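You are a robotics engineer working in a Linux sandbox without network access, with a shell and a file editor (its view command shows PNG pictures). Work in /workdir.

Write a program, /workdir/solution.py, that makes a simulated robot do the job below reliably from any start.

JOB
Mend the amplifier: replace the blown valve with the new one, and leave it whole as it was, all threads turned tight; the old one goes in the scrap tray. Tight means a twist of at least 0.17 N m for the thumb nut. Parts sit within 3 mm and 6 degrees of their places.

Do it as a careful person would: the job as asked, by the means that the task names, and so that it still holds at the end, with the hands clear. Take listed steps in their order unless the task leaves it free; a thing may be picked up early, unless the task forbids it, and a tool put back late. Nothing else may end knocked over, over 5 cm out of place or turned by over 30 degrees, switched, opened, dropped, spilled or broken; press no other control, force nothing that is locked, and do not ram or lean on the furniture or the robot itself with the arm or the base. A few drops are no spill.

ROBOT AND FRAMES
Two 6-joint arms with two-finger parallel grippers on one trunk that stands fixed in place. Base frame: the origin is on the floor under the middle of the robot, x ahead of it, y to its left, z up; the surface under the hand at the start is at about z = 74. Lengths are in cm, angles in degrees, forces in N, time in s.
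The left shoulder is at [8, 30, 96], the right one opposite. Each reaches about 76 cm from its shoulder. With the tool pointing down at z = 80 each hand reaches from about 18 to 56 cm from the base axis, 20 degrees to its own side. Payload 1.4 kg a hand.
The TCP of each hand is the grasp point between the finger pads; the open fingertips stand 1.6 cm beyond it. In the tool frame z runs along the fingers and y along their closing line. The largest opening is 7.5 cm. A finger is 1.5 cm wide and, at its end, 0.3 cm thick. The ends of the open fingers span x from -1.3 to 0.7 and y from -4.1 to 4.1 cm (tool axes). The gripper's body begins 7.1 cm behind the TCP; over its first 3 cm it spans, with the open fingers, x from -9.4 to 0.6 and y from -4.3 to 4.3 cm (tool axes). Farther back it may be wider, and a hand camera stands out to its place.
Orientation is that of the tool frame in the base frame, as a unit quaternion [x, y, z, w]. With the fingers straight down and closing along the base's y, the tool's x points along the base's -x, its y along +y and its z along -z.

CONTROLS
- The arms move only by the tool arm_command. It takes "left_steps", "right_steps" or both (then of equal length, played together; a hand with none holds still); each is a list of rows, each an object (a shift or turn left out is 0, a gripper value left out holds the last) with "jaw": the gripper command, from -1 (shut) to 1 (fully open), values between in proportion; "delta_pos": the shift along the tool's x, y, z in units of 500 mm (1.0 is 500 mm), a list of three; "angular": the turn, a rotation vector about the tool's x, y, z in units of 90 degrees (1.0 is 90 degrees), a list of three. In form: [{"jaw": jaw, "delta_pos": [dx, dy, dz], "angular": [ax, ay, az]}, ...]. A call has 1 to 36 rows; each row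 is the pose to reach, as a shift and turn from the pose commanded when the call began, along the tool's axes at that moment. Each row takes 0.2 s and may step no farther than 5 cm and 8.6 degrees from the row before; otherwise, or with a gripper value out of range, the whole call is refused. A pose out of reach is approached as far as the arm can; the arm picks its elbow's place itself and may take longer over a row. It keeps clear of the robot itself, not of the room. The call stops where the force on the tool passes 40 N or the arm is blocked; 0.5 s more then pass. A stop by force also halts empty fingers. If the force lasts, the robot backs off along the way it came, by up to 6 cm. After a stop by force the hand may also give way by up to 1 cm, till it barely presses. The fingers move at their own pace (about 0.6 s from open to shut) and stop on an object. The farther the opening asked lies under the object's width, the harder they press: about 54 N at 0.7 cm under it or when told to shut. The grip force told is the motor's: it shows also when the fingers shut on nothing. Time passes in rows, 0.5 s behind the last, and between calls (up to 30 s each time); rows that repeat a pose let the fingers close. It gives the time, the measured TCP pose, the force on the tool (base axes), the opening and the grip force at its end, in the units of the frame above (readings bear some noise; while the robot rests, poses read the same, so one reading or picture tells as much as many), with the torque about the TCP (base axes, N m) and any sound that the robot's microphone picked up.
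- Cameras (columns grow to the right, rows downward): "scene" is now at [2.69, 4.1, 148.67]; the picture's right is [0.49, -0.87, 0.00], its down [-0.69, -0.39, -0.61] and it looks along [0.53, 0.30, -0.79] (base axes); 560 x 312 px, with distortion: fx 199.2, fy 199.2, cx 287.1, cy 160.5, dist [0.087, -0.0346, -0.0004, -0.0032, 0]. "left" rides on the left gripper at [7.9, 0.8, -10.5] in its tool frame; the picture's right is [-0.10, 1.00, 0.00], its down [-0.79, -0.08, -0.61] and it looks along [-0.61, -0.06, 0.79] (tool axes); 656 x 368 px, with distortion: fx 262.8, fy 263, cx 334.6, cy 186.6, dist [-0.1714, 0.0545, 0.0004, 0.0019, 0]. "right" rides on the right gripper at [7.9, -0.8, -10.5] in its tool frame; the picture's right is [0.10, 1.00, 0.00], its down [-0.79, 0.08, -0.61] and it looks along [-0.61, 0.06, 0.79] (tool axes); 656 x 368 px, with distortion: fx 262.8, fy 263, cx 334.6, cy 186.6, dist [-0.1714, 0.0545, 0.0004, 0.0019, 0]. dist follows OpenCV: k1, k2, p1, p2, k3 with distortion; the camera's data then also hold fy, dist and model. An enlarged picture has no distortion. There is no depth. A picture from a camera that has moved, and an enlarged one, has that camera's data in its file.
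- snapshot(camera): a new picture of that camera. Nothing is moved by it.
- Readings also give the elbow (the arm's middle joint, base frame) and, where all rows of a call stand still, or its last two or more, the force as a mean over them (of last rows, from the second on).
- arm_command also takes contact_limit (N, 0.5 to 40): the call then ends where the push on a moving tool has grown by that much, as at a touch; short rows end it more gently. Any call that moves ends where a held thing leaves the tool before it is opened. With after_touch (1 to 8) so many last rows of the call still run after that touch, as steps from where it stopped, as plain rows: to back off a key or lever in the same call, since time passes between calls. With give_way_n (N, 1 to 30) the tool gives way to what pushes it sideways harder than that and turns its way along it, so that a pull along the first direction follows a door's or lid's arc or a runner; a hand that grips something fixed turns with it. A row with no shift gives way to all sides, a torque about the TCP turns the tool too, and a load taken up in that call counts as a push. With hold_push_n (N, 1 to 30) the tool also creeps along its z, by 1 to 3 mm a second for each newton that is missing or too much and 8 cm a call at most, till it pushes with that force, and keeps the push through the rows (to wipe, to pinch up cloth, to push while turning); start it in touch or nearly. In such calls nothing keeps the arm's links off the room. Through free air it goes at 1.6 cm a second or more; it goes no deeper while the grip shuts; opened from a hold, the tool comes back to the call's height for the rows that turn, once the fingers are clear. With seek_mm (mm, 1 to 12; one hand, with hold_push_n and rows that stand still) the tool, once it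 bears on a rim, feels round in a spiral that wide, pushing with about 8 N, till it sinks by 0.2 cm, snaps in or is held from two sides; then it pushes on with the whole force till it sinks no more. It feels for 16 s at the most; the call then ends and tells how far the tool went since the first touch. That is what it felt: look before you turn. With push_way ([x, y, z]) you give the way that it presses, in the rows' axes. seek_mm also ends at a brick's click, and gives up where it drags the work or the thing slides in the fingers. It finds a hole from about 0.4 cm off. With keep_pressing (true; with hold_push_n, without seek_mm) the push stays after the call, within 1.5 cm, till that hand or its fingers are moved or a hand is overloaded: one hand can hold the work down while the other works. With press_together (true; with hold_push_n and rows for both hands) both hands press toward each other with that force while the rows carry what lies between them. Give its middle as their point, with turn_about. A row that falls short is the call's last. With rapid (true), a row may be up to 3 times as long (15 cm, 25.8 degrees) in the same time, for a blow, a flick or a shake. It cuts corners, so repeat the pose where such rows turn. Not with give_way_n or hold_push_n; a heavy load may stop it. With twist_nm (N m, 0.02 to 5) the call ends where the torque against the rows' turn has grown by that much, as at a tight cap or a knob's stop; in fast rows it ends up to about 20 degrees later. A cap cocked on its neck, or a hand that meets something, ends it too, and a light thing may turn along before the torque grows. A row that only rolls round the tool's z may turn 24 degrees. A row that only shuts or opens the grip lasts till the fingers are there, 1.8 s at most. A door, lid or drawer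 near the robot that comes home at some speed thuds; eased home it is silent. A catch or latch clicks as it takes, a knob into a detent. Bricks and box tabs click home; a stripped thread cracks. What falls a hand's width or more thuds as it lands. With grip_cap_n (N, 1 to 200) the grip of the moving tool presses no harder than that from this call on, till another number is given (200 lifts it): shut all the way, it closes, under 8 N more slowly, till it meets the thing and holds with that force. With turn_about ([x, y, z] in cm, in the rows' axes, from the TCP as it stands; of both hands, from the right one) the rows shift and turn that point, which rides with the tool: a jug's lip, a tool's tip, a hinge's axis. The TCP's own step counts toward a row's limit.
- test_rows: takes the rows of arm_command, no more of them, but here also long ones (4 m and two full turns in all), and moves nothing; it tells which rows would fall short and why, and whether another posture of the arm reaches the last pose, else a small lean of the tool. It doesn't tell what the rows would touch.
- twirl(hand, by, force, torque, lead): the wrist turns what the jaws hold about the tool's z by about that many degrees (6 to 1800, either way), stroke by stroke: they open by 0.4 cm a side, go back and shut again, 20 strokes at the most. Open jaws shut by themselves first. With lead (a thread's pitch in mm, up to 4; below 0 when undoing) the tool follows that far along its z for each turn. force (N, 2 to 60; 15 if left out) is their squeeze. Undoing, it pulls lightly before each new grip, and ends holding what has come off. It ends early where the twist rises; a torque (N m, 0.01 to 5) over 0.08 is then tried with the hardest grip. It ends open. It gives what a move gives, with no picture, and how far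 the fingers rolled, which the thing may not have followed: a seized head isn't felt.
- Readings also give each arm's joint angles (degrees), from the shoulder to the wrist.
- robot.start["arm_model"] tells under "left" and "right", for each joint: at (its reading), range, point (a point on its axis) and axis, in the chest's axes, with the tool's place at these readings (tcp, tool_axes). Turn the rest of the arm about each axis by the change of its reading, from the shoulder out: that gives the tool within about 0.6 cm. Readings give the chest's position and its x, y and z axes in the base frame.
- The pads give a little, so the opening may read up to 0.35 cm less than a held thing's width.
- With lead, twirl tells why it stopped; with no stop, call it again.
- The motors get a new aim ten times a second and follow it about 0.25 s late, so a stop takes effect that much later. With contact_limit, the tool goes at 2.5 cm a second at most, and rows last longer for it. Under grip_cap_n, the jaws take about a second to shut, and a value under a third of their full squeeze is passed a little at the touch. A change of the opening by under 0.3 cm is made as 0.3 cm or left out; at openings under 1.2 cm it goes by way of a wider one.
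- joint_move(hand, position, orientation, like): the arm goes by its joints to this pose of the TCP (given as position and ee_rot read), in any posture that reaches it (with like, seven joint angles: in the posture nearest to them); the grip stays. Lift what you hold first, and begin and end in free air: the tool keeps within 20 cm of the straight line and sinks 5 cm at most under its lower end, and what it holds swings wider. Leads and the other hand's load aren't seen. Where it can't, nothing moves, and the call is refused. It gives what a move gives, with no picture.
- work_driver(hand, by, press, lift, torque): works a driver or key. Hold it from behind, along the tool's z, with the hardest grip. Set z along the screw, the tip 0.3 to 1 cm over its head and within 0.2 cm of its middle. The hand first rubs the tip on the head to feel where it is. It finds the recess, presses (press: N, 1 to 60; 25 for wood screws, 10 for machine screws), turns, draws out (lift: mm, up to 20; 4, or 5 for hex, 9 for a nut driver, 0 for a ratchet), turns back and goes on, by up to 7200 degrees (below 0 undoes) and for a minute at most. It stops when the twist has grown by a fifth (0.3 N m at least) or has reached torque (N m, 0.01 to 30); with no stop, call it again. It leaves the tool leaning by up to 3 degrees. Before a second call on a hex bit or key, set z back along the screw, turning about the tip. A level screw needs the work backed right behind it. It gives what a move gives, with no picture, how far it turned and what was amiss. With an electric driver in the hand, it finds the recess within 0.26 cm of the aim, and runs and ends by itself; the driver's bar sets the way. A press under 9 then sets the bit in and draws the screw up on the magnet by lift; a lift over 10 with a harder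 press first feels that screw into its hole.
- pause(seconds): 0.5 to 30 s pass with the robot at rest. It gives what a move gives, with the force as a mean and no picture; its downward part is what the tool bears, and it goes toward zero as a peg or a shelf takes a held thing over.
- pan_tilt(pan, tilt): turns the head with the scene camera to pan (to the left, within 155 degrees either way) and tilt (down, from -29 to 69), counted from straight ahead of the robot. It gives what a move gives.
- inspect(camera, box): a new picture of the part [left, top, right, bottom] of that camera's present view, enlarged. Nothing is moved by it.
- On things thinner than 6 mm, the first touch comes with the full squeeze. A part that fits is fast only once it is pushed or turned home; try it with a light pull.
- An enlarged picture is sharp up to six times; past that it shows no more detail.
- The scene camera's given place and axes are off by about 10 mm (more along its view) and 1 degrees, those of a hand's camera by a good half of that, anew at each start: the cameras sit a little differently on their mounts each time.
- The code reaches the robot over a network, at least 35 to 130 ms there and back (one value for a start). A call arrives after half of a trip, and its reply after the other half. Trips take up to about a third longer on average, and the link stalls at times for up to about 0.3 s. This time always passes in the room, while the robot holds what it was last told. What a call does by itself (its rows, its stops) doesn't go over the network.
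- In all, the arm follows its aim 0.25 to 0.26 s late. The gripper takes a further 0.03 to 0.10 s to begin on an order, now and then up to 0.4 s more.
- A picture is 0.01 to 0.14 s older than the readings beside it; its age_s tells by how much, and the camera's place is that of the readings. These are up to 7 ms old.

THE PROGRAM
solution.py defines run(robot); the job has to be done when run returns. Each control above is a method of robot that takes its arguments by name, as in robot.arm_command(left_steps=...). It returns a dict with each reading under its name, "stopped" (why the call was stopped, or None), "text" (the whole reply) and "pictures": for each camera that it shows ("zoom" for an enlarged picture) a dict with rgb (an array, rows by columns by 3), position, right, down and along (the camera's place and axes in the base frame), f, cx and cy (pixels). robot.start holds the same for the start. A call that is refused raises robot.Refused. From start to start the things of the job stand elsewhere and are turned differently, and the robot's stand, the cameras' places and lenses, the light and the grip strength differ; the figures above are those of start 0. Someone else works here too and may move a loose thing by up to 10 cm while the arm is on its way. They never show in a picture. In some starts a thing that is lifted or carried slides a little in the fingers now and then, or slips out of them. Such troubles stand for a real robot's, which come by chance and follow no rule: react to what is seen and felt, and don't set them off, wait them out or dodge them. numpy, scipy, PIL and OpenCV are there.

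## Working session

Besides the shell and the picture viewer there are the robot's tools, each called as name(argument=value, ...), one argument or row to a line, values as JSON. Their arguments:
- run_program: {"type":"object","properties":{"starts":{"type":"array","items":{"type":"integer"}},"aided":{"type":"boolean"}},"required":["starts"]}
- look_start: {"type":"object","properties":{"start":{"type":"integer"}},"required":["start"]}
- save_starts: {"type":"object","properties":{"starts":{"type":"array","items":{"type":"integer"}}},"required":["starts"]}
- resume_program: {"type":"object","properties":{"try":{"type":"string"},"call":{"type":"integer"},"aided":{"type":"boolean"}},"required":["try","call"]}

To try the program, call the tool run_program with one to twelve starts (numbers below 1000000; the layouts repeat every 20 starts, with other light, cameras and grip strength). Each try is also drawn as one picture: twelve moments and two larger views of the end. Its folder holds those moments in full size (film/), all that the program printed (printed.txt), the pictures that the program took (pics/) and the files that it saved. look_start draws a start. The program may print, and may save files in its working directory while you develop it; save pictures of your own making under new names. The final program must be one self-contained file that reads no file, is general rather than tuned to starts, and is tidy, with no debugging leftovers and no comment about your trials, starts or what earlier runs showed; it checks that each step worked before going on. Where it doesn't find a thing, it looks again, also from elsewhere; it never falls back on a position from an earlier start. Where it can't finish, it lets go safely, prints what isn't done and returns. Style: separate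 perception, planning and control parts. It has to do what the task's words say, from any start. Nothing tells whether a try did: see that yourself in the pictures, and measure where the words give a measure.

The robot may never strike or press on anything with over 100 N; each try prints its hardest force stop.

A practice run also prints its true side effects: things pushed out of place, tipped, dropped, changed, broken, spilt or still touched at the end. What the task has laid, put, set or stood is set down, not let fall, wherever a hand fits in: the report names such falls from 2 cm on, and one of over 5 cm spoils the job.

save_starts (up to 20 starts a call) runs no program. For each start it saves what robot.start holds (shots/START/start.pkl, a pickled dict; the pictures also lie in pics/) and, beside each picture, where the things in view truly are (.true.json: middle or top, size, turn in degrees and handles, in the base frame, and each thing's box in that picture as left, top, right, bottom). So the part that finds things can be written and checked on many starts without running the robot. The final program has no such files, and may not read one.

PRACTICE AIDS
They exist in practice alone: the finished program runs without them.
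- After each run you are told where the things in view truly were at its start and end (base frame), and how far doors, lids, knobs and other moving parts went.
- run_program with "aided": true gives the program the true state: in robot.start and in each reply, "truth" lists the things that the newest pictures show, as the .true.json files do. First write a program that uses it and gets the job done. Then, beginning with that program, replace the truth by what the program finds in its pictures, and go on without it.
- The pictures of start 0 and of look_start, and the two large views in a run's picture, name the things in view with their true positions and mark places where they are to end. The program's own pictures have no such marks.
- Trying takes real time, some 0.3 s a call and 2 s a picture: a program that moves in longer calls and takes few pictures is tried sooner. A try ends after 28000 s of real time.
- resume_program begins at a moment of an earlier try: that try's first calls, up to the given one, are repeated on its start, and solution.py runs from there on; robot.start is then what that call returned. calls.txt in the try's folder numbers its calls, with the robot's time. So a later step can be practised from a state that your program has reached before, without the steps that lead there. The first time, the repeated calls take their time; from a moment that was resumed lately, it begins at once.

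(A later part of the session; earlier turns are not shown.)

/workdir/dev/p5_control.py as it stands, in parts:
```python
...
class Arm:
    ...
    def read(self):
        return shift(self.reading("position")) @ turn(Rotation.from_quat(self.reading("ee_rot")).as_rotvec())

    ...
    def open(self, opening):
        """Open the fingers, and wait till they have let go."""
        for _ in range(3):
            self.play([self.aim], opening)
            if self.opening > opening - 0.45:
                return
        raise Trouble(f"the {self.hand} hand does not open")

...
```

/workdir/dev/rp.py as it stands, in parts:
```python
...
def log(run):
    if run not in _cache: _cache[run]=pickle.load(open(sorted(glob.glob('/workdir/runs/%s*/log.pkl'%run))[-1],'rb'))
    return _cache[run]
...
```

```bash
cd /workdir; cat dev/hooks.py | head -120; cat dev/p5_control.py
```

```text
# ---- development hooks ----
import base64, pickle, sys, time, traceback, zlib
np.set_printoptions(precision=2, suppress=True, linewidth=190)
LOG, VIEWS, DEPTH, JOB = [], [], [0], []
TRACE = []
def note(*a):
    t = JOB[0].rig.readings.get('time_s', 0)
    TRACE.append('%4d %6.1f ' % (len(LOG) + BASE[0], t) + '  ' * DEPTH[0] + ' '.join(map(str, a)))
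    with open('trace.txt', 'a') as f: f.write(TRACE[-1] + '\n')
BASE = [0]
_call = Rig.call
def _logged(self, name, **k):
    r = _call(self, name, **k)
    LOG.append((name, k, {a: b for a, b in r.items() if a != 'pictures'}))
    if r.get('stopped'): note('!! stopped:', r['stopped'])
    if 'out of reach' in r.get('text', ''): note('!! OUT OF REACH', [l for l in r['text'].split('\n') if 'out of reach' in l][0][50:200])
    if r.get('heard'): note('heard', r['heard'])
    return r
Rig.call = _logged
_pic = Rig.picture
def _logpic(self, camera, *a, **k):
    v = _pic(self, camera, *a, **k); v.n = len(LOG) + BASE[0]
    W = JOB[0].world
    VIEWS.append(dict(n=v.n, jpg=cv2.imencode('.png', v.rgb.astype(np.uint8))[1], f=v.f, centre=v.centre, pose=v.pose.copy(), reported=v.reported, camera=camera, joints=v.joints,
        tools={h: a.pose for h, a in self.arms.items()}, openings={h: a.opening for h, a in self.arms.items()}, amp=self.calibration.amplifier, mount=dict(self.calibration.mount),
        truth=LOG[-1][2].get('truth'), state=get_state(JOB[0], False), readings={a: b for a, b in self.readings.items() if a not in ('pictures', 'truth', 'text', 'arm_model')}))
    return v
Rig.picture = _logpic
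def tw(T):
    t = to_twist(T); return np.r_[t[:3], np.degrees(t[3:])]
def truth_of(name):
    for _, _, r in LOG[:-3:-1]:
        found = [t for t in r.get('truth') or [] if t['name'] == name and 'centre' in t]
        if found: return found
    return []
MID = {'thumb nut': 0.65, 'guard cage': 6.3, 'keeper bar': 0.4, 'valve shield': 4.4, 'blown valve': 4.0, 'new valve': 4.0, 'scrap tray': 1.5, 'valve stand': 0.9}
def versus(thing):
    if thing is None or thing.name not in MID or thing.offset is None or (thing.carrier is not None and not JOB[0].world.chassis.known): return ''
    mine = apply(thing.pose, (0, 0, MID[thing.name])); ts = truth_of(thing.name)
    if not ts: return '%s at %s' % (thing.name, mine)
    t = min(ts, key=lambda t: np.linalg.norm(mine - t['centre']))
    return '%s at %s err %s tilt %.1f/%s' % (thing.name, mine, mine - t['centre'], angle_between(thing.pose[:3, 2], UP), t.get('tilt'))
def brief(x):
    if isinstance(x, Thing): return x.name
    if isinstance(x, Arm): return x.hand
    if isinstance(x, Hold): return '%s%d' % (x.hand[0], x.grasp)
    if isinstance(x, Transfer): return '>'.join(map(brief, x.holds)) + ' cost %.1f' % x.cost
    if isinstance(x, Rescue): return '%s cost %.0f open %.1f pinch %s tilt %.0f' % (x.hand, x.cost, x.opening, apply(x.grasp, PINCH), angle_between(x.tool[:3, 2], -UP))
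    if isinstance(x, Fit): return 'fit %.2f/%.0f' % (x.support, x.amount)
    if isinstance(x, View): return 'view%d' % x.n
    if isinstance(x, np.ndarray) and x.shape == (4, 4): return '@%s' % np.round(x[:3, 3], 1)
    if isinstance(x, (tuple, list)): return '(' + ','.join(map(brief, x[:4])) + ')'
    if isinstance(x, (float, np.floating)): return '%.2f' % x
    if isinstance(x, (int, str, bool, np.integer, np.bool_, type(None), np.ndarray)): return str(x)
    return '.'
def traced(cls, name, enter=True, check=False):
    if not hasattr(cls, name): return
    f = getattr(cls, name)
    def g(self, *a, **k):
        head = name + '(' + ', '.join(map(brief, a)) + ')'; t0 = time.process_time()
        if enter: note(head)
        DEPTH[0] += 1
        try: r = f(self, *a, **k)
        finally: DEPTH[0] -= 1
        thing = next((x for x in a if isinstance(x, Thing)), None); cpu = time.process_time() - t0
        if not enter or check: note('  ->' if enter else head + ' ->', brief(r) if r is not None or not check else '', versus(thing) if check else '', 'cpu %.1f' % cpu if cpu > 1.5 and not enter else '')
        return r
    setattr(cls, name, g)
for n in 'wake prepare take_off stand_up scrap fit_part fit_nut finish recover back_off give_up calibrate survey unscrew bring hand_over press_home check_seated screw_down'.split(): traced(Repair, n)
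for n in 'grasp lift set_down mate rescue roll_nearer'.split(): traced(Repair, n, True, True)
for n in 'sight sight_load release find_on_seat find_in find_near find_fallen look_closely seems_moved'.split(): traced(Repair, n, False, True)
for n in 'travel'.split(): traced(Repair, n, False)
_learn = Calibration.learn
def _learned(self, view, fit):
    note('learn', view.camera, brief(fit), 'surprise %.1f' % self.surprise(view, fit)[2]); _learn(self, view, fit)
Calibration.learn = _learned
for n in 'observe_amplifier relearn_arm fit_fingers fit_resting fit_gripped fit_seated tray_is_filled'.split(): traced(World, n, False)
for n in 'transfer strokes pressing allot_spots rescue'.split(): traced(Planner, n, False)
for n in 'is_tight comes_off'.split(): traced(Wrench, n, False)
traced(HoleSearch, 'missed', False)
def _fitting(name):
    f = getattr(Fitting, name)
    def g(self, *a):
        f(self, *a); note(name, brief(a), '->', np.r_[self.place()[0], self.place()[1]], 'F', self.arm.reading('contact_force'), [(t['centre'], t['tilt']) for t in truth_of(self.part.name) if np.linalg.norm(self.part.middle() - t['centre']) < 4])
    setattr(Fitting, name, g)
for n in ('wiggle', 'lower'): _fitting(n)
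_rc = Repair.raise_clear
def _raised(self, arm, thing, tool, height):
    lags = []; move = arm.move
    def m(pose, **k): move(pose, **k); lags.append(pose[2, 3] - arm.pose[2, 3])
    arm.move = m
    try: _rc(self, arm, thing, tool, height)
    finally: del arm.move; note('raise_clear', thing.name, height, 'lags', np.array(lags))
Repair.raise_clear = _raised
_close = Arm.close
def _closed(self, force):
    _close(self, force); note('close', force, 'width %.2f grip %.1f' % (self.opening, self.reading('gripper_force')))
Arm.close = _closed
_push = Arm.push
def _pushed(self, pose, point, force):
    _push(self, pose, point, force); note('push', force, 'moved', tw(inverse(pose) @ self.pose)[3:], self.pose[:3, 3] - pose[:3, 3], 'F', self.reading('contact_force'))
Arm.push = _pushed
_stroke = Wrench.stroke
def _stroked(self, *a, **k):
    e = apply(self.arm.pose, PINCH) - apply(self.tool(), PINCH)
    r = _stroke(self, *a, **k); note('stroke', brief(a), 'off', e, 'w %.2f tz %.2f' % (self.arm.opening, self.arm.reading('torque')[2]), [(t['centre'][2], t['yaw'], t['tilt']) for t in truth_of('thumb nut') if np.linalg.norm(self.nut.middle() - t['centre']) < 3], 'h %.2f' % self.height); return r
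Wrench.stroke = _stroked
_bias = Repair.learn_bias
def _biased(self, arm, part):
    _bias(self, arm, part); note('bias', tw(part.bias), versus(part))
Repair.learn_bias = _biased
_init = Trouble.__init__
def _troubled(self, *a):
    _init(self, *a); note('!! TROUBLE', *a)
Trouble.__init__ = _troubled
def everything(W): return [W.chassis, *W.covers, W.old_valve, W.new_valve, W.tray, W.stand]
def get_state(J, table=True):
    W, g = J.world, J.rig; T = everything(W)


# =============================================================================
# Control: the robot's calls, and moves to true poses
# =============================================================================

class Trouble(Exception):
    """A step did not work."""


class Rig:
    """The robot, its latest readings and its cameras."""

    def __init__(self, robot):
        self.robot, self.readings = robot, dict(robot.start)
        self.lenses, self.sounds = dict(robot.start["pictures"]), ""
        self.calibration = Calibration()
        self.arms = {hand: Arm(self, hand) for hand in HANDS}

    def call(self, name, **arguments):
        before = {hand: arm.joints for hand, arm in self.arms.items()}
        try:
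            reply = getattr(self.robot, name)(**arguments)
        except self.robot.Refused as refusal:
            raise Trouble(f"the robot refused {name}: {refusal}") from refusal
        self.readings.update(reply)
        self.sounds += str(reply.get("heard") or "")
        for hand, arm in self.arms.items():
            if np.abs(arm.joints - before[hand]).max() > 0.15:
                self.calibration.arm_moved(hand, arm.joints - before[hand])
        return reply

    def place_view(self, view):
        view.pose = self.calibration.true_camera(view.camera, view.reported, view.joints)
        return view

    def camera(self, camera):
        if camera == "scene":
            return self.calibration.true_camera(camera, camera_pose(self.lenses[camera]), None)
        return self.arms[camera].pose @ self.calibration.mount[camera]

    def picture(self, camera, points=None, margin=8):
        """A view of the whole field, or enlarged to some base-frame points."""
        if camera in HANDS:
            self.call("pause", seconds=0.5)
        lens = self.lenses[camera]
        size = np.array(lens["rgb"].shape[1::-1], float)
        low, high = np.zeros(2), size
        if points is not None:
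            local = apply(inverse(self.camera(camera)), points)
            flat = np.clip(local[:, :2] / np.maximum(local[:, 2:], 1), -1.5, 1.5)
            k1, k2 = lens.get("dist", (0, 0))[:2]
            square = (flat ** 2).sum(1, keepdims=True)
            pixels = lens["f"] * flat * (1 + k1 * square + k2 * square ** 2) + [lens["cx"], lens["cy"]]
            low, high = np.clip(pixels.min(0) - margin, 0, size), np.clip(pixels.max(0) + margin, 0, size)
            half = size * np.clip(((high - low) / size).max(), 1 / 6, 1) / 2
            middle = np.clip((low + high) / 2, half, size - half)
            low, high = middle - half, middle + half
        reply = self.call("inspect", camera=camera, box=[int(v) for v in np.rint(np.r_[low, high])])
        view = View(reply["pictures"]["zoom"])
        view.camera, view.joints = camera, None
        if camera in HANDS:
            view.reported, view.joints = self.arms[camera].read, self.arms[camera].joints
        return self.place_view(view)

    def overview(self, pan):
        """Turn the head and take a picture of its whole field."""
        self.call("pan_tilt", pan=pan, tilt=57.0)
        self.lenses["scene"] = self.call("snapshot", camera="scene")["pictures"]["scene"]
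        return self.picture("scene")


class Arm:
    """One arm. Poses given to it are true ones; `aim` is what its motors were last told."""

    OPEN = 7.5
    STIFFNESS = np.array([80, 80, 80, 10, 10, 10])  # N m per radian

    def __init__(self, rig, hand):
        self.rig, self.hand = rig, hand
        self.aim = self.read
        self.droop = np.zeros(6)

    def reading(self, name):
        return np.array(self.rig.readings[f"{self.hand}_{name}"], float)

    @property
    def read(self):
        return shift(self.reading("position")) @ turn(Rotation.from_quat(self.reading("ee_rot")).as_rotvec())

    @property
    def joints(self):
        q, side = self.reading("joint angles"), SIDE[self.hand]
        return np.array([-side * q[0], q[1], q[3], q[4], side * (q[5] - 90), -side * q[6]])

    @property
    def true_joints(self):
        return self.joints + self.rig.calibration.joint_errors(self.hand)

    @property
    def pose(self):
        return self.rig.calibration.true_tool(self.hand, self.read, self.joints)

    @property
    def opening(self):
        return float(self.reading("width"))

    def aim_for(self, pose):
        return self.aim_at(self.rig.calibration.joints_for(self.hand, pose) + self.droop)

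    def aim_at(self, joints):
        return arm_frames(self.hand, np.clip(joints, JOINT_RANGE[:, 0] + 0.5, JOINT_RANGE[:, 1] - 0.5))[-1]

    def play(self, aims, opening=None, expected="torque grew", **options):
        """Send motor poses as rows. Returns False if the expected kind of stop ended them."""
        for first in range(0, len(aims), 36):
            rows = []
            for aim in aims[first:first + 36]:
                twist = to_twist(inverse(self.aim) @ aim)
                rows.append({"delta_pos": (twist[:3] / 50).tolist(), "angular": (twist[3:] * 2 / np.pi).tolist()})
                if opening is not None:
                    rows[-1]["jaw"] = float(np.clip(2 * opening / self.OPEN - 1, -1, 1))
            reply = self.rig.call("arm_command", **{self.hand + "_steps": rows}, **options)
            self.aim = self.read if reply["stopped"] or "out of reach" in reply["text"] else aim
            if expected in str(reply["stopped"]):
                return False
            if reply["stopped"]:
                raise Trouble(f"the {self.hand} arm was stopped ({reply['stopped']})")
        return True

    def follow(self, poses, step=3.5, opening=None, rest=0, **options):
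        """Go through true poses on straight lines, at most `step` cm a row."""
        aims, last = [], self.aim
        for pose in poses:
            goal = self.aim_for(pose)
            twist = to_twist(inverse(last) @ goal)
            distance, angle = gap(last, goal)
            count = max(1, int(np.ceil(max(distance / step, angle / 8.2))))
            aims += [last @ from_twist(twist * (i + 1) / count) for i in range(count)]
            last = goal
        self.play(aims + aims[-1:] * rest, opening, **options)

    def move(self, pose, **options):
        self.follow([pose], **options)

    def trim(self, pose, gain):
        """Learn from how far the joints have stayed short of a pose that they were told."""
        calibration = self.rig.calibration
        goal, told = calibration.joints_for(self.hand, pose), solve_arm(self.hand, self.aim)[0]
        self.droop = np.clip(told - goal + gain * (goal - calibration.joints_for(self.hand, self.pose)), -3, 3)

    def settle(self, pose, point=(0, 0, 0), distance=0.07, angle=0.5, tries=5):
        """Nudge the joints against their friction till a point of the tool is where `pose` has it."""
        for _ in range(tries):
            near = np.linalg.norm(apply(self.pose, point) - apply(pose, point)) < distance
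            if near and gap(self.pose, pose)[1] < angle or self.reading("contact_force")[2] > 10:
                return
            self.trim(pose, 0.9)
            self.play([self.aim_for(pose)])

    def relax(self):
        """Stop pressing on whatever the hand touches."""
        self.droop = np.zeros(6)
        self.move(self.pose, step=0.5)

    def give(self, pose, point, force):
        """The degrees by which the joints give when the tool presses down with a force at a base-frame point."""
        joints = self.rig.calibration.joints_for(self.hand, pose)
        torques = joint_twists(self.hand, joints).T @ np.r_[-force * UP, np.cross(point, -force * UP)] / 100
        return np.degrees(torques / self.STIFFNESS)

    def push(self, pose, point, force):
        """Press down with a force at a base-frame point, without letting the tool leave `pose`."""
        pressed = self.rig.calibration.joints_for(self.hand, pose) + self.give(pose, point, force)
        rows = max(4, int(gap(self.aim, self.aim_at(pressed))[1] / 5) + 1)
        told = np.linspace(solve_arm(self.hand, self.aim)[0], pressed, rows + 1)[1:]
        self.play([self.aim_at(joints) for joints in (*told, pressed, pressed)], expected="blocked")

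    def close(self, force):
        self.play([self.aim], 0, grip_cap_n=force)

    def open(self, opening):
        """Open the fingers, and wait till they have let go."""
        for _ in range(3):
            self.play([self.aim], opening)
            if self.opening > opening - 0.45:
                return
        raise Trouble(f"the {self.hand} hand does not open")

    def grips(self, width, slack=0.5):
        return abs(self.opening - width) < slack and self.reading("gripper_force") > 4
```

```bash
cd /workdir/dev; cat > /tmp/a.py <<'E'
exec(open('/workdir/dev/rp.py').read())
L,V,S=log('048_start225')
np.set_printoptions(precision=2,suppress=True,linewidth=190)
for i in range(380,393):
    n,k,r=L[i]
    print(i+1,n,r.get('right_position'),r.get('right_contact_force'),r.get('right_torque'),r.get('right_width'),r.get('right_gripper_force'),r.get('right_joint angles'),r.get('heard'),[ (t['centre'],t['tilt']) for t in r.get('truth') or [] if t['name']=='blown valve'])
for i in range(416,424):
    n,k,r=L[i]
    print(i+1,n,r.get('left_position'),r.get('left_contact_force'),r.get('left_width'),r.get('left_joint angles'),r.get('heard'))
E
OMP_NUM_THREADS=1 python3 /tmp/a.py; cd ..; grep -l "does not come out" runs/0[34]*/trace.txt
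```

```text
381 arm_command [44.03, 11.91, 86.19] [6.1, 12.4, -0.2] [-0.08, 0.03, -0.06] 4.37 0.0 [59.3, 61.0, 0.0, 49.6, 58.6, 117.6, -111.1] None [([43.7, 12.7, 83.5], 0)]
382 arm_command [43.94, 11.87, 85.87] [-0.3, -1.1, 0.0] [0.03, -0.07, -0.03] 2.77 23.3 [59.4, 61.1, 0.0, 50.2, 58.2, 117.6, -111.1] None [([43.7, 12.7, 83.5], 0)]
383 pause [43.96, 11.85, 85.86] [0.0, -0.4, -0.8] [-0.01, -0.08, -0.02] 2.77 24.0 [59.4, 61.1, 0.0, 50.2, 58.2, 117.6, -111.1] None [([43.7, 12.7, 83.5], 0)]
384 inspect None None None None None None None [([43.7, 12.7, 83.5], 0)]
385 pause [43.96, 11.85, 85.86] [-0.4, -0.2, 0.6] [-0.06, -0.02, -0.08] 2.77 23.5 [59.4, 61.1, 0.0, 50.2, 58.2, 117.6, -111.1] None [([43.7, 12.7, 83.5], 0)]
386 inspect None None None None None None None [([43.7, 12.7, 83.5], 0)]
387 arm_command [43.91, 11.9, 85.92] [-1.6, -2.3, -3.8] [0.01, -0.22, -0.03] 2.77 23.9 [59.4, 61.1, 0.0, 49.9, 58.5, 117.4, -111.1] None [([43.7, 12.7, 83.5], 0)]
388 arm_command [43.83, 11.95, 85.98] [-3.4, -5.6, -5.2] [-0.18, -0.26, -0.1] 2.77 24.2 [59.3, 61.5, 0.0, 48.6, 59.8, 116.5, -111.1] None [([43.7, 12.7, 83.5], 0)]
389 arm_command [43.77, 11.96, 85.94] [-5.9, -15.0, -7.9] [0.17, -0.3, 0.05] 2.77 24.0 [59.2, 61.9, 0.0, 47.4, 61.1, 115.8, -111.3] None [([43.7, 12.7, 83.5], 0)]
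390 arm_command [43.8, 11.98, 86.05] [-0.2, -4.2, -8.7] [0.03, -0.18, -0.02] 2.77 23.2 [59.0, 62.4, 0.0, 46.0, 62.4, 115.1, -111.2] None [([43.7, 12.7, 83.5], 0)]
391 arm_command [43.87, 11.96, 85.91] [2.4, 4.8, 1.6] [0.04, 0.06, 0.0] 2.77 23.7 [58.9, 62.4, 0.0, 46.1, 62.1, 114.8, -111.3] None [([43.7, 12.7, 83.5], 0)]
392 pause [43.87, 11.95, 85.91] [2.4, 3.8, -0.1] [-0.06, 0.0, -0.03] 2.77 24.6 [58.9, 62.4, 0.0, 46.1, 62.1, 114.8, -111.3] None [([43.7, 12.7, 83.5], 0)]
393 arm_command [43.88, 11.95, 85.88] [1.2, 0.2, 0.6] [-0.02, 0.05, -0.04] 2.77 23.6 [58.8, 62.5, 0.0, 46.1, 62.1, 114.8, -111.3] None [([43.7, 12.7, 83.5], 0)]
417 pause [43.64, 12.1, 85.92] [1.5, -0.1, 0.5] 2.77 [25.2, 30.4, 0.0, 92.9, 44.6, 77.6, -53.3] None
418 inspect None None None None None
419 arm_command [43.64, 12.14, 86.0] [-3.1, 1.9, -6.7] 2.77 [25.2, 30.4, 0.0, 92.8, 44.8, 77.6, -53.3] None
420 arm_command [43.73, 12.13, 87.36] [0.7, -0.5, -0.1] 2.77 [25.2, 29.7, 0.0, 90.6, 47.8, 77.6, -53.4] pop
421 arm_command [43.45, 12.26, 87.75] [1.2, -0.7, -1.5] 2.77 [25.1, 29.3, 0.0, 90.3, 49.1, 77.6, -53.4] None
422 arm_command [43.49, 12.34, 90.73] [-0.6, 0.9, -3.1] 2.77 [25.0, 27.9, 0.0, 85.4, 55.4, 77.5, -53.4] None
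423 arm_command [43.49, 12.24, 92.8] [-3.5, 2.3, -3.2] 2.77 [25.2, 27.3, 0.0, 81.6, 59.7, 77.6, -53.4] None
424 pause [43.51, 12.26, 92.82] [-1.0, 0.0, -2.1] 2.77 [25.1, 27.2, 0.0, 81.6, 59.7, 77.5, -53.4] None
runs/035_start85/trace.txt
runs/048_start225/trace.txt
```

```bash
cd /workdir; grep -n "does not come out" -B6 -A16 runs/035_start85/trace.txt | cut -c1-170; cat dev/mk.py; cat dev/ed.py
```

```text
269- 266  410.7       -> True blown valve at [43.77 13.14 83.44] err [ 0.07  0.44 -0.06] tilt 0.0/0 
270- 267  410.7       learn right fit 0.93/498 surprise 1.9
271- 267  410.7     observe_amplifier(view267) -> True  
272- 268  410.7     fit_gripped(view268, blown valve, 0.25, 2.50) -> fit 0.96/205  
273- 268  410.7     bias [ 0.22 -0.05 -0.46  0.15 -0.33  0.1 ] blown valve at [43.77 13.16 83.45] err [ 0.07  0.46 -0.05] tilt 0.0/0
274- 268  410.7     lift(right, blown valve)
275: 273  418.0       !! TROUBLE the blown valve does not come out
276- 273  418.0 recover(blown valve)
277- 273  418.0   back_off()
278- 279  431.4     travel(right, @[ 23.2 -54.6 102. ]) -> None  
279- 279  431.4   survey((amplifier), ())
280- 283  432.4       learn scene fit 0.95/521 surprise 1.1
281- 283  432.4     observe_amplifier(view283) -> True  
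282- 286  433.9 scrap(blown valve)
283- 286  433.9   bring(blown valve, .)
284- 286  433.9     transfer(blown valve, .) -> l0>r37 cost 21.4  cpu 3.7
285- 286  433.9     grasp(blown valve, l0, @[43.7 13.2 79.4])
286- 287  443.6       travel(left, @[43.7 13.5 90.3], 5.35) -> None  
287- 288  443.6         learn left fit 0.89/332 surprise 2.5
288- 288  443.6       observe_amplifier(view288) -> True  
289- 295  451.3       close 25 width 2.79 grip 23.7
290- 295  451.3       -> True blown valve at [43.74 13.15 83.45] err [ 0.04  0.45 -0.05] tilt 0.0/0 
291- 296  451.3       learn left fit 0.87/274 surprise 1.0
#!/usr/bin/env python3
"""mk.py final | mk.py dev [last=N] [patience=N] [resume=RUN:STEP] [extra.py]"""
import sys,pickle,zlib,base64,glob,os
os.chdir('/workdir/dev')
MODS='p0_geometry p1_arm p2_fit p3_models p2b_search p4_calib p6_world p7_plan p5_control p8_skills'.split()
def source(): return ''.join(open(m+'.py').read() for m in MODS)
if __name__=='__main__':
    s=source()
    if sys.argv[1]=='dev':
        s+=open('hooks.py').read()
        for a in sys.argv[2:]:
            if a.endswith('.py'): s+='\n'+open(a).read(); continue
            k,v=a.split('=')
            if k=='resume':
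                r,st=v.split(':'); d=glob.glob('/workdir/runs/%s*'%r)[0]; S=pickle.load(open(d+'/log.pkl','rb'))[2][int(st)]
                s+='\nRESUME=%r\n'%base64.b64encode(zlib.compress(pickle.dumps(S))).decode(); print('resume',os.path.basename(d),'call',S[1])
            else: s+='\n%s=%s\n'%(k.upper(),v)
    open('../solution.py','w').write(s); exec(compile(s,'solution.py','exec'),{'__name__':'__main__'}); os.system('date')
def sub(f,a,b,count=1):
    s=open('/workdir/dev/'+f).read()
    assert s.count(a)>=1,(f,'missing',a[:70])
    assert count==0 or s.count(a)==count,(f,s.count(a),a[:70])
    open('/workdir/dev/'+f,'w').write(s.replace(a,b))
def between(f,a,b,new):
    s=open('/workdir/dev/'+f).read(); assert s.count(a)==1,(f,s.count(a),a); i=s.index(a); j=s.index(b,i+1) if b else len(s)
    open('/workdir/dev/'+f,'w').write(s[:i]+new+s[j:])
```

```bash
cd /workdir/dev; ./mk.py final; wc -l ../solution.py; grep -n -i -E "truth|trial|start ?[0-9]|debug|pickle|open\(" ../solution.py | grep -v "arm.open\|giver.open\|def open" | head; mkdir -p old/1750; cp p[0-8]*.py old/1750/; cp ../solution.py old/1750/solution_final.py
```

```text
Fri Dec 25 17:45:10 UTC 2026
3319 ../solution.py
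1024:            trials = poses @ shift(middle) @ jitter(random, len(poses), sizes, sizes / extent) @ shift(-middle)
1025:            trial_scores = joint_score(clues, trials)
1026:            better = trial_scores > scores
1027:            poses[better], scores[better] = trials[better], trial_scores[better]
```

run_program(
  starts=[1000,1001,1002,1003,1004,1005,1006,1007,1008,1009,1010,1011],
)

```text
start 1000: the program ran to its end; ended at 1163 s after 765 calls; force stops 0; side effects: none; picture: runs/049_start1000/film.png
truly, at the start (base frame, cm): valve amplifier middle [47.5, 13.7, 82.6], turned -83.0 degrees; guard cage middle [43.8, 13.2, 85.7], turned -83.0 degrees; new valve middle [65.1, 4.6, 75.5], turned -152.0 degrees; valve shield middle [43.7, 13.2, 83.8], turned -83.0 degrees; thumb nut middle [43.0, 20.0, 90.6], turned -83.0 degrees; thumb nut middle [44.5, 6.5, 90.6], turned -83.0 degrees; scrap tray top [50.8, -8.6, 74.4], turned -76.0 degrees; transistor middle [49.7, -35.0, 74.7], turned -90.0 degrees; transistor middle [43.7, -41.2, 74.7], turned -90.0 degrees; yellow potentiometer middle [49.7, -41.2, 75.7], turned -90.0 degrees; white jack socket middle [55.7, -34.8, 74.7], turned -90.0 degrees; pedal battery middle [42.7, -48.2, 74.8], turned -90.0 degrees; black jack socket middle [61.7, -35.2, 74.7], turned -90.0 degrees; circuit board middle [54.2, -48.2, 75.6], turned -90.0 degrees; parts rest middle [54.2, -48.2, 74.6], turned -90.0 degrees; scrap tray middle [50.8, -8.6, 75.5], turned 104.0 degrees
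truly, at the end (base frame, cm): valve amplifier middle [47.5, 13.7, 82.6], turned -83.0 degrees; guard cage middle [43.8, 13.3, 85.7], turned -84.0 degrees; valve shield middle [43.7, 13.3, 83.8], turned -83.0 degrees; thumb nut middle [43.0, 20.0, 90.6], turned -58.0 degrees; thumb nut middle [44.5, 6.5, 90.6], turned -80.0 degrees; blown valve middle [50.7, -8.6, 76.0], turned -176.0 degrees; scrap tray top [50.8, -8.6, 74.4], turned -76.0 degrees; pedal battery middle [42.7, -48.2, 74.8], turned -90.0 degrees; transistor middle [43.7, -41.2, 74.7], turned -90.0 degrees; yellow potentiometer middle [49.7, -41.2, 75.7], turned -90.0 degrees; circuit board middle [54.2, -48.2, 75.6], turned -90.0 degrees; pedal base middle [54.2, -59.0, 75.0], turned -90.0 degrees; parts rest middle [54.2, -48.2, 74.6], turned -90.0 degrees; pedal cover middle [54.2, -69.8, 75.5], turned -90.0 degrees; transistor middle [49.7, -35.0, 74.7], turned -90.0 degrees; blue potentiometer middle [55.7, -41.2, 75.7], turned -90.0 degrees
The amplifier is mended.

start 1001: the program ran to its end; ended at 1219 s after 808 calls; force stops 0; side effects: none; picture: runs/049_start1001/film.png
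truly, at the start (base frame, cm): valve amplifier middle [44.7, 15.1, 82.6], turned -63.0 degrees; guard cage middle [41.3, 13.3, 85.7], turned -63.0 degrees; new valve middle [80.1, -17.9, 75.6], turned -71.0 degrees; valve shield middle [41.3, 13.3, 83.8], turned -63.0 degrees; thumb nut middle [38.2, 19.4, 90.6], turned -63.0 degrees; thumb nut middle [44.4, 7.3, 90.6], turned -63.0 degrees; scrap tray top [63.5, -9.3, 74.4], turned -41.0 degrees; scrap tray middle [63.5, -9.3, 75.5], turned 139.0 degrees; leaflet middle [78.1, 28.1, 87.3], turned -52.0 degrees
truly, at the end (base frame, cm): valve amplifier middle [44.6, 15.1, 82.6], turned -63.0 degrees; guard cage middle [41.2, 13.3, 85.7], turned -63.0 degrees; new valve middle [41.3, 13.3, 83.5], turned 64.0 degrees; valve shield middle [41.3, 13.3, 83.8], turned -63.0 degrees; thumb nut middle [38.2, 19.4, 90.6], turned -136.0 degrees; thumb nut middle [44.4, 7.3, 90.6], turned -119.0 degrees; blown valve middle [63.9, -10.2, 76.0], turned -129.0 degrees; scrap tray top [63.5, -9.3, 74.4], turned -41.0 degrees
The amplifier is mended.

start 1002: the program ran to its end; ended at 1022 s after 697 calls; force stops 0; side effects: none; picture: runs/049_start1002/film.png
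truly, at the start (base frame, cm): valve amplifier middle [50.6, 18.9, 82.6], turned -100.0 degrees; guard cage middle [46.8, 19.6, 85.7], turned -100.0 degrees; new valve middle [63.1, -8.2, 75.5], turned -149.0 degrees; valve shield middle [46.8, 19.6, 83.8], turned -100.0 degrees; thumb nut middle [48.0, 26.3, 90.6], turned -100.0 degrees; thumb nut middle [45.6, 12.9, 90.6], turned -100.0 degrees; scrap tray top [42.7, -10.8, 74.4], turned 90.0 degrees; transistor middle [44.7, -35.0, 74.7], turned -90.0 degrees; transistor middle [38.7, -41.2, 74.7], turned -90.0 degrees; white jack socket middle [50.7, -34.8, 74.7], turned -90.0 degrees; yellow potentiometer middle [44.7, -41.2, 75.7], turned -90.0 degrees; blue potentiometer middle [50.7, -41.2, 75.7], turned -90.0 degrees; black jack socket middle [56.7, -35.2, 74.7], turned -90.0 degrees; pedal battery middle [37.7, -48.2, 74.8], turned -90.0 degrees; scrap tray middle [42.7, -10.8, 75.5], turned -90.0 degrees; circuit board middle [49.2, -48.2, 75.6], turned -90.0 degrees
truly, at the end (base frame, cm): valve amplifier middle [50.6, 18.9, 82.6], turned -100.0 degrees; guard cage middle [46.9, 19.6, 85.7], turned -100.0 degrees; valve shield middle [46.8, 19.6, 83.8], turned -100.0 degrees; thumb nut middle [48.0, 26.3, 90.6], turned -133.0 degrees; thumb nut middle [45.6, 12.9, 90.6], turned -139.0 degrees; blown valve middle [43.4, -11.2, 76.0], turned 179.0 degrees; scrap tray top [42.7, -10.8, 74.4], turned 90.0 degrees; pedal battery middle [37.7, -48.2, 74.8], turned -90.0 degrees; yellow potentiometer middle [44.7, -41.2, 75.7], turned -90.0 degrees; circuit board middle [49.2, -48.2, 75.6], turned -90.0 degrees; pedal base middle [49.2, -59.0, 75.0], turned -90.0 degrees; parts rest middle [49.2,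 -48.2, 74.6], turned -90.0 degrees; pedal cover middle [49.2, -69.8, 75.5], turned -90.0 degrees; blue potentiometer middle [50.7, -41.2, 75.7], turned -90.0 degrees; white jack socket middle [50.7, -34.8, 74.7], turned -90.0 degrees; red potentiometer middle [56.7, -41.2, 75.7], turned -90.0 degrees
The amplifier is mended.

start 1003: the program ran to its end; ended at 1090 s after 723 calls; force stops 0; side effects: none; picture: runs/049_start1003/film.png
truly, at the start (base frame, cm): valve amplifier middle [41.4, 11.6, 82.6], turned -74.0 degrees; guard cage middle [37.7, 10.6, 85.7], turned -74.0 degrees; new valve middle [64.3, -11.8, 75.5], turned 54.0 degrees; valve shield middle [37.7, 10.6, 83.8], turned -74.0 degrees; thumb nut middle [35.9, 17.1, 90.6], turned -74.0 degrees; thumb nut middle [39.6, 4.0, 90.6], turned -74.0 degrees; scrap tray top [37.7, -15.8, 74.4], turned 90.0 degrees; transistor middle [39.7, -40.0, 74.7], turned -90.0 degrees; white jack socket middle [45.7, -39.8, 74.7], turned -90.0 degrees; scrap tray middle [37.7, -15.8, 75.5], turned -90.0 degrees; black jack socket middle [51.7, -40.2, 74.7], turned -90.0 degrees; yellow potentiometer middle [39.7, -46.2, 75.7], turned -90.0 degrees; blue potentiometer middle [45.7, -46.2, 75.7], turned -90.0 degrees; transistor middle [33.7, -46.2, 74.7], turned -90.0 degrees; valve stand middle [51.7, -15.2, 74.9], turned -90.0 degrees; red potentiometer middle [51.7, -46.2, 75.7], turned -90.0 degrees
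truly, at the end (base frame, cm): valve amplifier middle [41.4, 11.6, 82.6], turned -74.0 degrees; guard cage middle [37.8, 10.5, 85.7], turned -74.0 degrees; new valve middle [37.7, 10.6, 83.5], turned 105.0 degrees; valve shield middle [37.7, 10.6, 83.8], turned -74.0 degrees; thumb nut middle [35.9, 17.1, 90.6], turned -99.0 degrees; thumb nut middle [39.6, 4.0, 90.6], turned -116.0 degrees; blown valve middle [38.1, -15.1, 76.0], turned -168.0 degrees; scrap tray top [37.7, -15.8, 74.4], turned 90.0 degrees; pedal battery middle [32.7, -53.2, 74.8], turned -90.0 degrees; transistor middle [33.7, -46.2, 74.7], turned -90.0 degrees; yellow potentiometer middle [39.7, -46.2, 75.7], turned -90.0 degrees; circuit board middle [44.2, -53.2, 75.6], turned -90.0 degrees; parts rest middle [44.2, -53.2, 74.6], turned -90.0 degrees; transistor middle [39.7, -40.0, 74.7], turned -90.0 degrees; pedal base middle [44.2, -64.0, 75.0], turned -90.0 degrees; blue potentiometer middle [45.7, -46.2, 75.7], turned -90.0 degrees
The amplifier is mended.

start 1004: the program ran to its end; ended at 1198 s after 852 calls; force stops 0; side effects: none; picture: runs/049_start1004/film.png
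truly, at the start (base frame, cm): valve amplifier middle [47.0, -12.7, 82.6], turned -173.0 degrees; guard cage middle [46.6, -9.0, 85.7], turned -173.0 degrees; new valve middle [42.4, -36.1, 75.6], turned -168.0 degrees; valve shield middle [46.6, -9.0, 83.8], turned -173.0 degrees; thumb nut middle [53.4, -8.2, 90.6], turned -173.0 degrees; thumb nut middle [39.8, -9.7, 90.6], turned -173.0 degrees; scrap tray top [22.6, -30.8, 74.4], turned 45.0 degrees; valve stand middle [32.9, -40.2, 74.9], turned -135.0 degrees; scrap tray middle [22.6, -30.8, 75.5], turned -135.0 degrees; leaflet middle [67.1, -39.8, 87.3], turned -142.0 degrees; black jack socket middle [15.2, -57.9, 74.7], turned -135.0 degrees; white jack socket middle [11.2, -53.4, 74.7], turned -135.0 degrees; red potentiometer middle [11.0, -62.2, 75.7], turned -135.0 degrees; blue potentiometer middle [6.7, -57.9, 75.7], turned -135.0 degrees
truly, at the end (base frame, cm): valve amplifier middle [47.0, -12.7, 82.6], turned -173.0 degrees; guard cage middle [46.6, -8.9, 85.7], turned -173.0 degrees; valve shield middle [46.6, -9.0, 83.8], turned -174.0 degrees; thumb nut middle [53.4, -8.2, 90.6], turned -97.0 degrees; thumb nut middle [39.8, -9.7, 90.6], turned -133.0 degrees; blown valve middle [22.4, -31.1, 76.0], turned 5.0 degrees; scrap tray top [22.6, -30.8, 74.4], turned 45.0 degrees; valve stand middle [32.9, -40.2, 74.9], turned -135.0 degrees; foot switch middle [8.3, -69.4, 76.0], turned -135.0 degrees; yellow potentiometer middle [2.5, -53.7, 75.7], turned -135.0 degrees; circuit board middle [0.7, -61.8, 75.6], turned -135.0 degrees; parts rest middle [0.7, -61.8, 74.6], turned -135.0 degrees; scrap tray middle [22.6, -30.8, 75.5], turned -135.0 degrees; leaflet middle [13.1, -89.5,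 87.3], turned -135.0 degrees
While fitting the keeper bar: the keeper bar is not where it was.
The amplifier is mended.

start 1005: the program ran to its end; ended at 1155 s after 773 calls; force stops 0; side effects: none; picture: runs/049_start1005/film.png
truly, at the start (base frame, cm): valve amplifier middle [47.5, 12.4, 82.6], turned -94.0 degrees; guard cage middle [43.7, 12.7, 85.7], turned -94.0 degrees; new valve middle [70.9, 3.0, 75.5], turned 70.0 degrees; valve shield middle [43.7, 12.7, 83.8], turned -94.0 degrees; thumb nut middle [44.2, 19.5, 90.6], turned -94.0 degrees; thumb nut middle [43.2, 5.9, 90.6], turned -94.0 degrees; scrap tray top [64.1, -13.5, 74.4], turned 124.0 degrees; scrap tray middle [64.1, -13.5, 75.5], turned -56.0 degrees; leaflet middle [74.5, 28.3, 87.3], turned -57.0 degrees; valve stand middle [72.1, -6.0, 74.9], turned -45.0 degrees; transistor middle [81.1, -32.0, 74.7], turned -45.0 degrees
truly, at the end (base frame, cm): valve amplifier middle [47.5, 12.4, 82.6], turned -94.0 degrees; guard cage middle [43.8, 12.7, 85.7], turned -94.0 degrees; valve shield middle [43.7, 12.7, 83.8], turned -94.0 degrees; thumb nut middle [44.2, 19.5, 90.6], turned -171.0 degrees; thumb nut middle [43.2, 5.9, 90.6], turned 143.0 degrees; blown valve middle [63.6, -13.4, 75.9], turned 55.0 degrees; scrap tray top [64.1, -13.5, 74.4], turned 124.0 degrees
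The amplifier is mended.

start 1006: the program ran to its end; ended at 1083 s after 678 calls; force stops 0; side effects: none; picture: runs/049_start1006/film.png
truly, at the start (base frame, cm): valve amplifier middle [46.1, 17.4, 82.6], turned -100.0 degrees; guard cage middle [42.4, 18.0, 85.7], turned -100.0 degrees; new valve middle [50.1, -14.4, 75.5], turned 80.0 degrees; valve shield middle [42.4, 18.0, 83.8], turned -100.0 degrees; thumb nut middle [43.5, 24.7, 90.6], turned -100.0 degrees; thumb nut middle [41.2, 11.3, 90.6], turned -100.0 degrees; scrap tray top [43.1, -5.1, 74.4], turned 7.0 degrees; transistor middle [44.7, -40.0, 74.7], turned -90.0 degrees; white jack socket middle [50.7, -39.8, 74.7], turned -90.0 degrees; transistor middle [38.7, -46.2, 74.7], turned -90.0 degrees; yellow potentiometer middle [44.7, -46.2, 75.7], turned -90.0 degrees; blue potentiometer middle [50.7, -46.2, 75.7], turned -90.0 degrees; valve stand middle [56.9, -15.2, 74.9], turned -90.0 degrees; red potentiometer middle [56.7, -46.2, 75.7], turned -90.0 degrees; pedal battery middle [37.7, -53.2, 74.8], turned -90.0 degrees; circuit board middle [49.2, -53.2, 75.6], turned -90.0 degrees
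truly, at the end (base frame, cm): valve amplifier middle [46.1, 17.4, 82.6], turned -100.0 degrees; guard cage middle [42.5, 18.1, 85.7], turned -100.0 degrees; new valve middle [42.4, 18.0, 83.5], turned -91.0 degrees; valve shield middle [42.4, 18.0, 83.8], turned -101.0 degrees; thumb nut middle [43.5, 24.7, 90.6], turned 91.0 degrees; thumb nut middle [41.2, 11.3, 90.6], turned 172.0 degrees; blown valve middle [43.1, -5.2, 76.0], turned 110.0 degrees; scrap tray top [43.1, -5.1, 74.4], turned 7.0 degrees; pedal battery middle [37.7, -53.2, 74.8], turned -90.0 degrees; transistor middle [38.7, -46.2, 74.7], turned -90.0 degrees; yellow potentiometer middle [44.7, -46.2, 75.7], turned -90.0 degrees; circuit board middle [49.2, -53.2, 75.6], turned -90.0 degrees; transistor middle [44.7, -40.0, 74.7], turned -90.0 degrees; parts rest middle [49.2, -53.2, 74.6], turned -90.0 degrees; pedal base middle [49.2, -64.0, 75.0], turned -90.0 degrees; blue potentiometer middle [50.7, -46.2, 75.7], turned -90.0 degrees
The amplifier is mended.

start 1007: the program ran to its end; ended at 1200 s after 830 calls; force stops 0; side effects: none; picture: runs/049_start1007/film.png
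truly, at the start (base frame, cm): valve amplifier middle [52.9, 12.4, 82.6], turned -82.0 degrees; guard cage middle [49.1, 11.9, 85.7], turned -82.0 degrees; new valve middle [61.8, -6.6, 75.6], turned 150.0 degrees; valve shield middle [49.1, 11.9, 83.8], turned -82.0 degrees; thumb nut middle [48.2, 18.7, 90.6], turned -82.0 degrees; thumb nut middle [50.0, 5.2, 90.6], turned -82.0 degrees; scrap tray top [42.2, -19.9, 74.4], turned -72.0 degrees; scrap tray middle [42.2, -19.9, 75.5], turned 108.0 degrees; valve stand middle [56.7, -25.2, 74.9], turned -90.0 degrees; transistor middle [44.7, -50.0, 74.7], turned -90.0 degrees; white jack socket middle [50.7, -49.8, 74.7], turned -90.0 degrees; black jack socket middle [56.7, -50.2, 74.7], turned -90.0 degrees; transistor middle [38.7, -56.2, 74.7], turned -90.0 degrees; yellow potentiometer middle [44.7, -56.2, 75.7], turned -90.0 degrees; blue potentiometer middle [50.7, -56.2, 75.7], turned -90.0 degrees; red potentiometer middle [56.7, -56.2, 75.7], turned -90.0 degrees
truly, at the end (base frame, cm): valve amplifier middle [52.9, 12.4, 82.6], turned -82.0 degrees; guard cage middle [49.0, 11.9, 85.7], turned -82.0 degrees; new valve middle [49.1, 11.9, 83.5], turned 22.0 degrees; valve shield middle [49.1, 11.9, 83.8], turned -82.0 degrees; thumb nut middle [48.2, 18.6, 90.6], turned -66.0 degrees; thumb nut middle [50.0, 5.2, 90.6], turned -40.0 degrees; blown valve middle [42.4, -20.0, 75.9], turned 8.0 degrees; scrap tray top [42.2, -19.9, 74.4], turned -72.0 degrees; transistor middle [38.7, -56.2, 74.7], turned -90.0 degrees; pedal battery middle [37.7, -63.2, 74.8], turned -90.0 degrees; yellow potentiometer middle [44.7, -56.2, 75.7], turned -90.0 degrees; transistor middle [44.7, -50.0, 74.7], turned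 -90.0 degrees; circuit board middle [49.2, -63.2, 75.6], turned -90.0 degrees; blue potentiometer middle [50.7, -56.2, 75.7], turned -90.0 degrees; white jack socket middle [50.7, -49.8, 74.7], turned -90.0 degrees; parts rest middle [49.2, -63.2, 74.6], turned -90.0 degrees
The amplifier is mended.

start 1008: the program ran to its end; ended at 1026 s after 662 calls; force stops 0; side effects: none; picture: runs/049_start1008/film.png
truly, at the start (base frame, cm): valve amplifier middle [48.5, 28.4, 82.6], turned -79.0 degrees; guard cage middle [44.8, 27.7, 85.7], turned -79.0 degrees; new valve middle [62.8, 9.4, 75.6], turned -177.0 degrees; valve shield middle [44.8, 27.7, 83.8], turned -79.0 degrees; thumb nut middle [46.0, 21.0, 90.6], turned -79.0 degrees; scrap tray top [47.7, -5.8, 74.4], turned 90.0 degrees; transistor middle [43.7, -36.2, 74.7], turned -90.0 degrees; transistor middle [49.7, -30.0, 74.7], turned -90.0 degrees; yellow potentiometer middle [49.7, -36.2, 75.7], turned -90.0 degrees; pedal battery middle [42.7, -43.2, 74.8], turned -90.0 degrees; white jack socket middle [55.7, -29.8, 74.7], turned -90.0 degrees; blue potentiometer middle [55.7, -36.2, 75.7], turned -90.0 degrees; circuit board middle [54.2, -43.2, 75.6], turned -90.0 degrees; parts rest middle [54.2, -43.2, 74.6], turned -90.0 degrees; black jack socket middle [61.7, -30.2, 74.7], turned -90.0 degrees; red potentiometer middle [61.7, -36.2, 75.7], turned -90.0 degrees
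truly, at the end (base frame, cm): valve amplifier middle [48.5, 28.4, 82.6], turned -79.0 degrees; guard cage middle [44.9, 27.6, 85.7], turned -79.0 degrees; valve shield middle [44.8, 27.7, 83.8], turned -80.0 degrees; thumb nut middle [43.5, 34.3, 90.6], turned 118.0 degrees; thumb nut middle [46.0, 21.0, 90.6], turned -152.0 degrees; blown valve middle [47.9, -6.7, 76.0], turned -138.0 degrees; scrap tray top [47.7, -5.8, 74.4], turned 90.0 degrees; pedal battery middle [42.7, -43.2, 74.8], turned -90.0 degrees; pedal base middle [54.2, -54.0, 75.0], turned -90.0 degrees; pedal cover middle [54.2, -64.8, 75.5], turned -90.0 degrees; yellow potentiometer middle [49.7, -36.2, 75.7], turned -90.0 degrees; circuit board middle [54.2, -43.2, 75.6], turned -90.0 degrees; parts rest middle [54.2, -43.2, 74.6], turned -90.0 degrees
The amplifier is mended.

start 1009: the program ran to its end; ended at 1164 s after 747 calls; force stops 0; side effects: none; picture: runs/049_start1009/film.png
truly, at the start (base frame, cm): valve amplifier middle [47.7, 10.3, 82.6], turned -74.0 degrees; guard cage middle [44.0, 9.2, 85.7], turned -74.0 degrees; new valve middle [69.3, 15.0, 75.5], turned -141.0 degrees; valve shield middle [44.0, 9.2, 83.8], turned -74.0 degrees; thumb nut middle [42.1, 15.7, 90.6], turned -74.0 degrees; thumb nut middle [45.9, 2.7, 90.6], turned -74.0 degrees; scrap tray top [62.6, -9.3, 74.4], turned 135.0 degrees; scrap tray middle [62.6, -9.3, 75.5], turned -45.0 degrees; leaflet middle [73.8, 31.5, 87.3], turned -43.0 degrees; transistor middle [81.2, -33.6, 74.7], turned -45.0 degrees; transistor middle [81.1, -25.0, 74.7], turned -45.0 degrees
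truly, at the end (base frame, cm): valve amplifier middle [47.7, 10.3, 82.6], turned -74.0 degrees; guard cage middle [43.9, 9.2, 85.7], turned -74.0 degrees; new valve middle [44.0, 9.2, 83.5], turned 16.0 degrees; valve shield middle [44.0, 9.2, 83.8], turned -73.0 degrees; thumb nut middle [42.1, 15.7, 90.6], turned -102.0 degrees; thumb nut middle [45.9, 2.7, 90.6], turned -95.0 degrees; blown valve middle [63.1, -9.8, 76.0], turned 85.0 degrees; scrap tray top [62.6, -9.3, 74.4], turned 135.0 degrees
The amplifier is mended.

start 1010: the program ran to its end; ended at 1031 s after 697 calls; force stops 0; side effects: none; picture: runs/049_start1010/film.png
truly, at the start (base frame, cm): valve amplifier middle [47.3, -28.7, 82.6], turned -149.0 degrees; guard cage middle [45.3, -25.4, 85.7], turned -149.0 degrees; new valve middle [56.4, -40.9, 75.5], turned -44.0 degrees; valve shield middle [45.3, -25.4, 83.8], turned -149.0 degrees; thumb nut middle [51.1, -21.9, 90.6], turned -149.0 degrees; thumb nut middle [39.5, -29.0, 90.6], turned -149.0 degrees; scrap tray top [26.1, -48.4, 74.4], turned 45.0 degrees; scrap tray middle [26.1, -48.4, 75.5], turned -135.0 degrees; valve stand middle [36.4, -57.9, 74.9], turned -135.0 degrees
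truly, at the end (base frame, cm): valve amplifier middle [47.2, -28.7, 82.6], turned -149.0 degrees; guard cage middle [45.3, -25.4, 85.7], turned -149.0 degrees; valve shield middle [45.3, -25.4, 83.8], turned -149.0 degrees; thumb nut middle [51.1, -21.9, 90.6], turned 120.0 degrees; thumb nut middle [39.5, -29.0, 90.6], turned 125.0 degrees; blown valve middle [26.5, -48.5, 76.0], turned 115.0 degrees; scrap tray top [26.1, -48.4, 74.4], turned 45.0 degrees; scrap tray middle [26.1, -48.4, 75.5], turned -135.0 degrees; valve stand middle [36.4, -57.9, 74.9], turned -135.0 degrees; transistor middle [10.4, -67.0, 74.7], turned -135.0 degrees; white jack socket middle [14.7, -71.1, 74.7], turned -135.0 degrees; black jack socket middle [18.8, -75.6, 74.7], turned -135.0 degrees; yellow potentiometer middle [6.0, -71.3, 75.7], turned -135.0 degrees; blue potentiometer middle [10.3, -75.6, 75.7], turned -135.0 degrees; transistor middle [1.8, -67.1, 74.7], turned -135.0 degrees; red potentiometer middle [14.5, -79.8, 75.7], turned -135.0 degrees
The amplifier is mended.

start 1011: the program ran to its end; ended at 1090 s after 738 calls; force stops 0; side effects: none; picture: runs/049_start1011/film.png
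truly, at the start (base frame, cm): valve amplifier middle [44.9, 8.7, 82.6], turned -73.0 degrees; guard cage middle [41.3, 7.6, 85.7], turned -73.0 degrees; new valve middle [63.6, 16.9, 75.5], turned 119.0 degrees; valve shield middle [41.3, 7.6, 83.8], turned -73.0 degrees; thumb nut middle [39.3, 14.1, 90.6], turned -73.0 degrees; thumb nut middle [43.3, 1.1, 90.6], turned -73.0 degrees; scrap tray top [62.6, -9.3, 74.4], turned 135.0 degrees; scrap tray middle [62.6, -9.3, 75.5], turned -45.0 degrees; leaflet middle [77.7, 32.1, 87.3], turned -50.0 degrees; transistor middle [81.2, -33.6, 74.7], turned -45.0 degrees; transistor middle [81.1, -25.0, 74.7], turned -45.0 degrees
truly, at the end (base frame, cm): valve amplifier middle [44.9, 8.7, 82.6], turned -73.0 degrees; guard cage middle [41.2, 7.6, 85.7], turned -73.0 degrees; valve shield middle [41.3, 7.6, 83.8], turned -72.0 degrees; thumb nut middle [39.3, 14.1, 90.6], turned 30.0 degrees; thumb nut middle [43.3, 1.1, 90.6], turned 171.0 degrees; blown valve middle [62.9, -9.5, 76.0], turned 85.0 degrees; scrap tray top [62.6, -9.3, 74.4], turned 135.0 degrees
The amplifier is mended.
```

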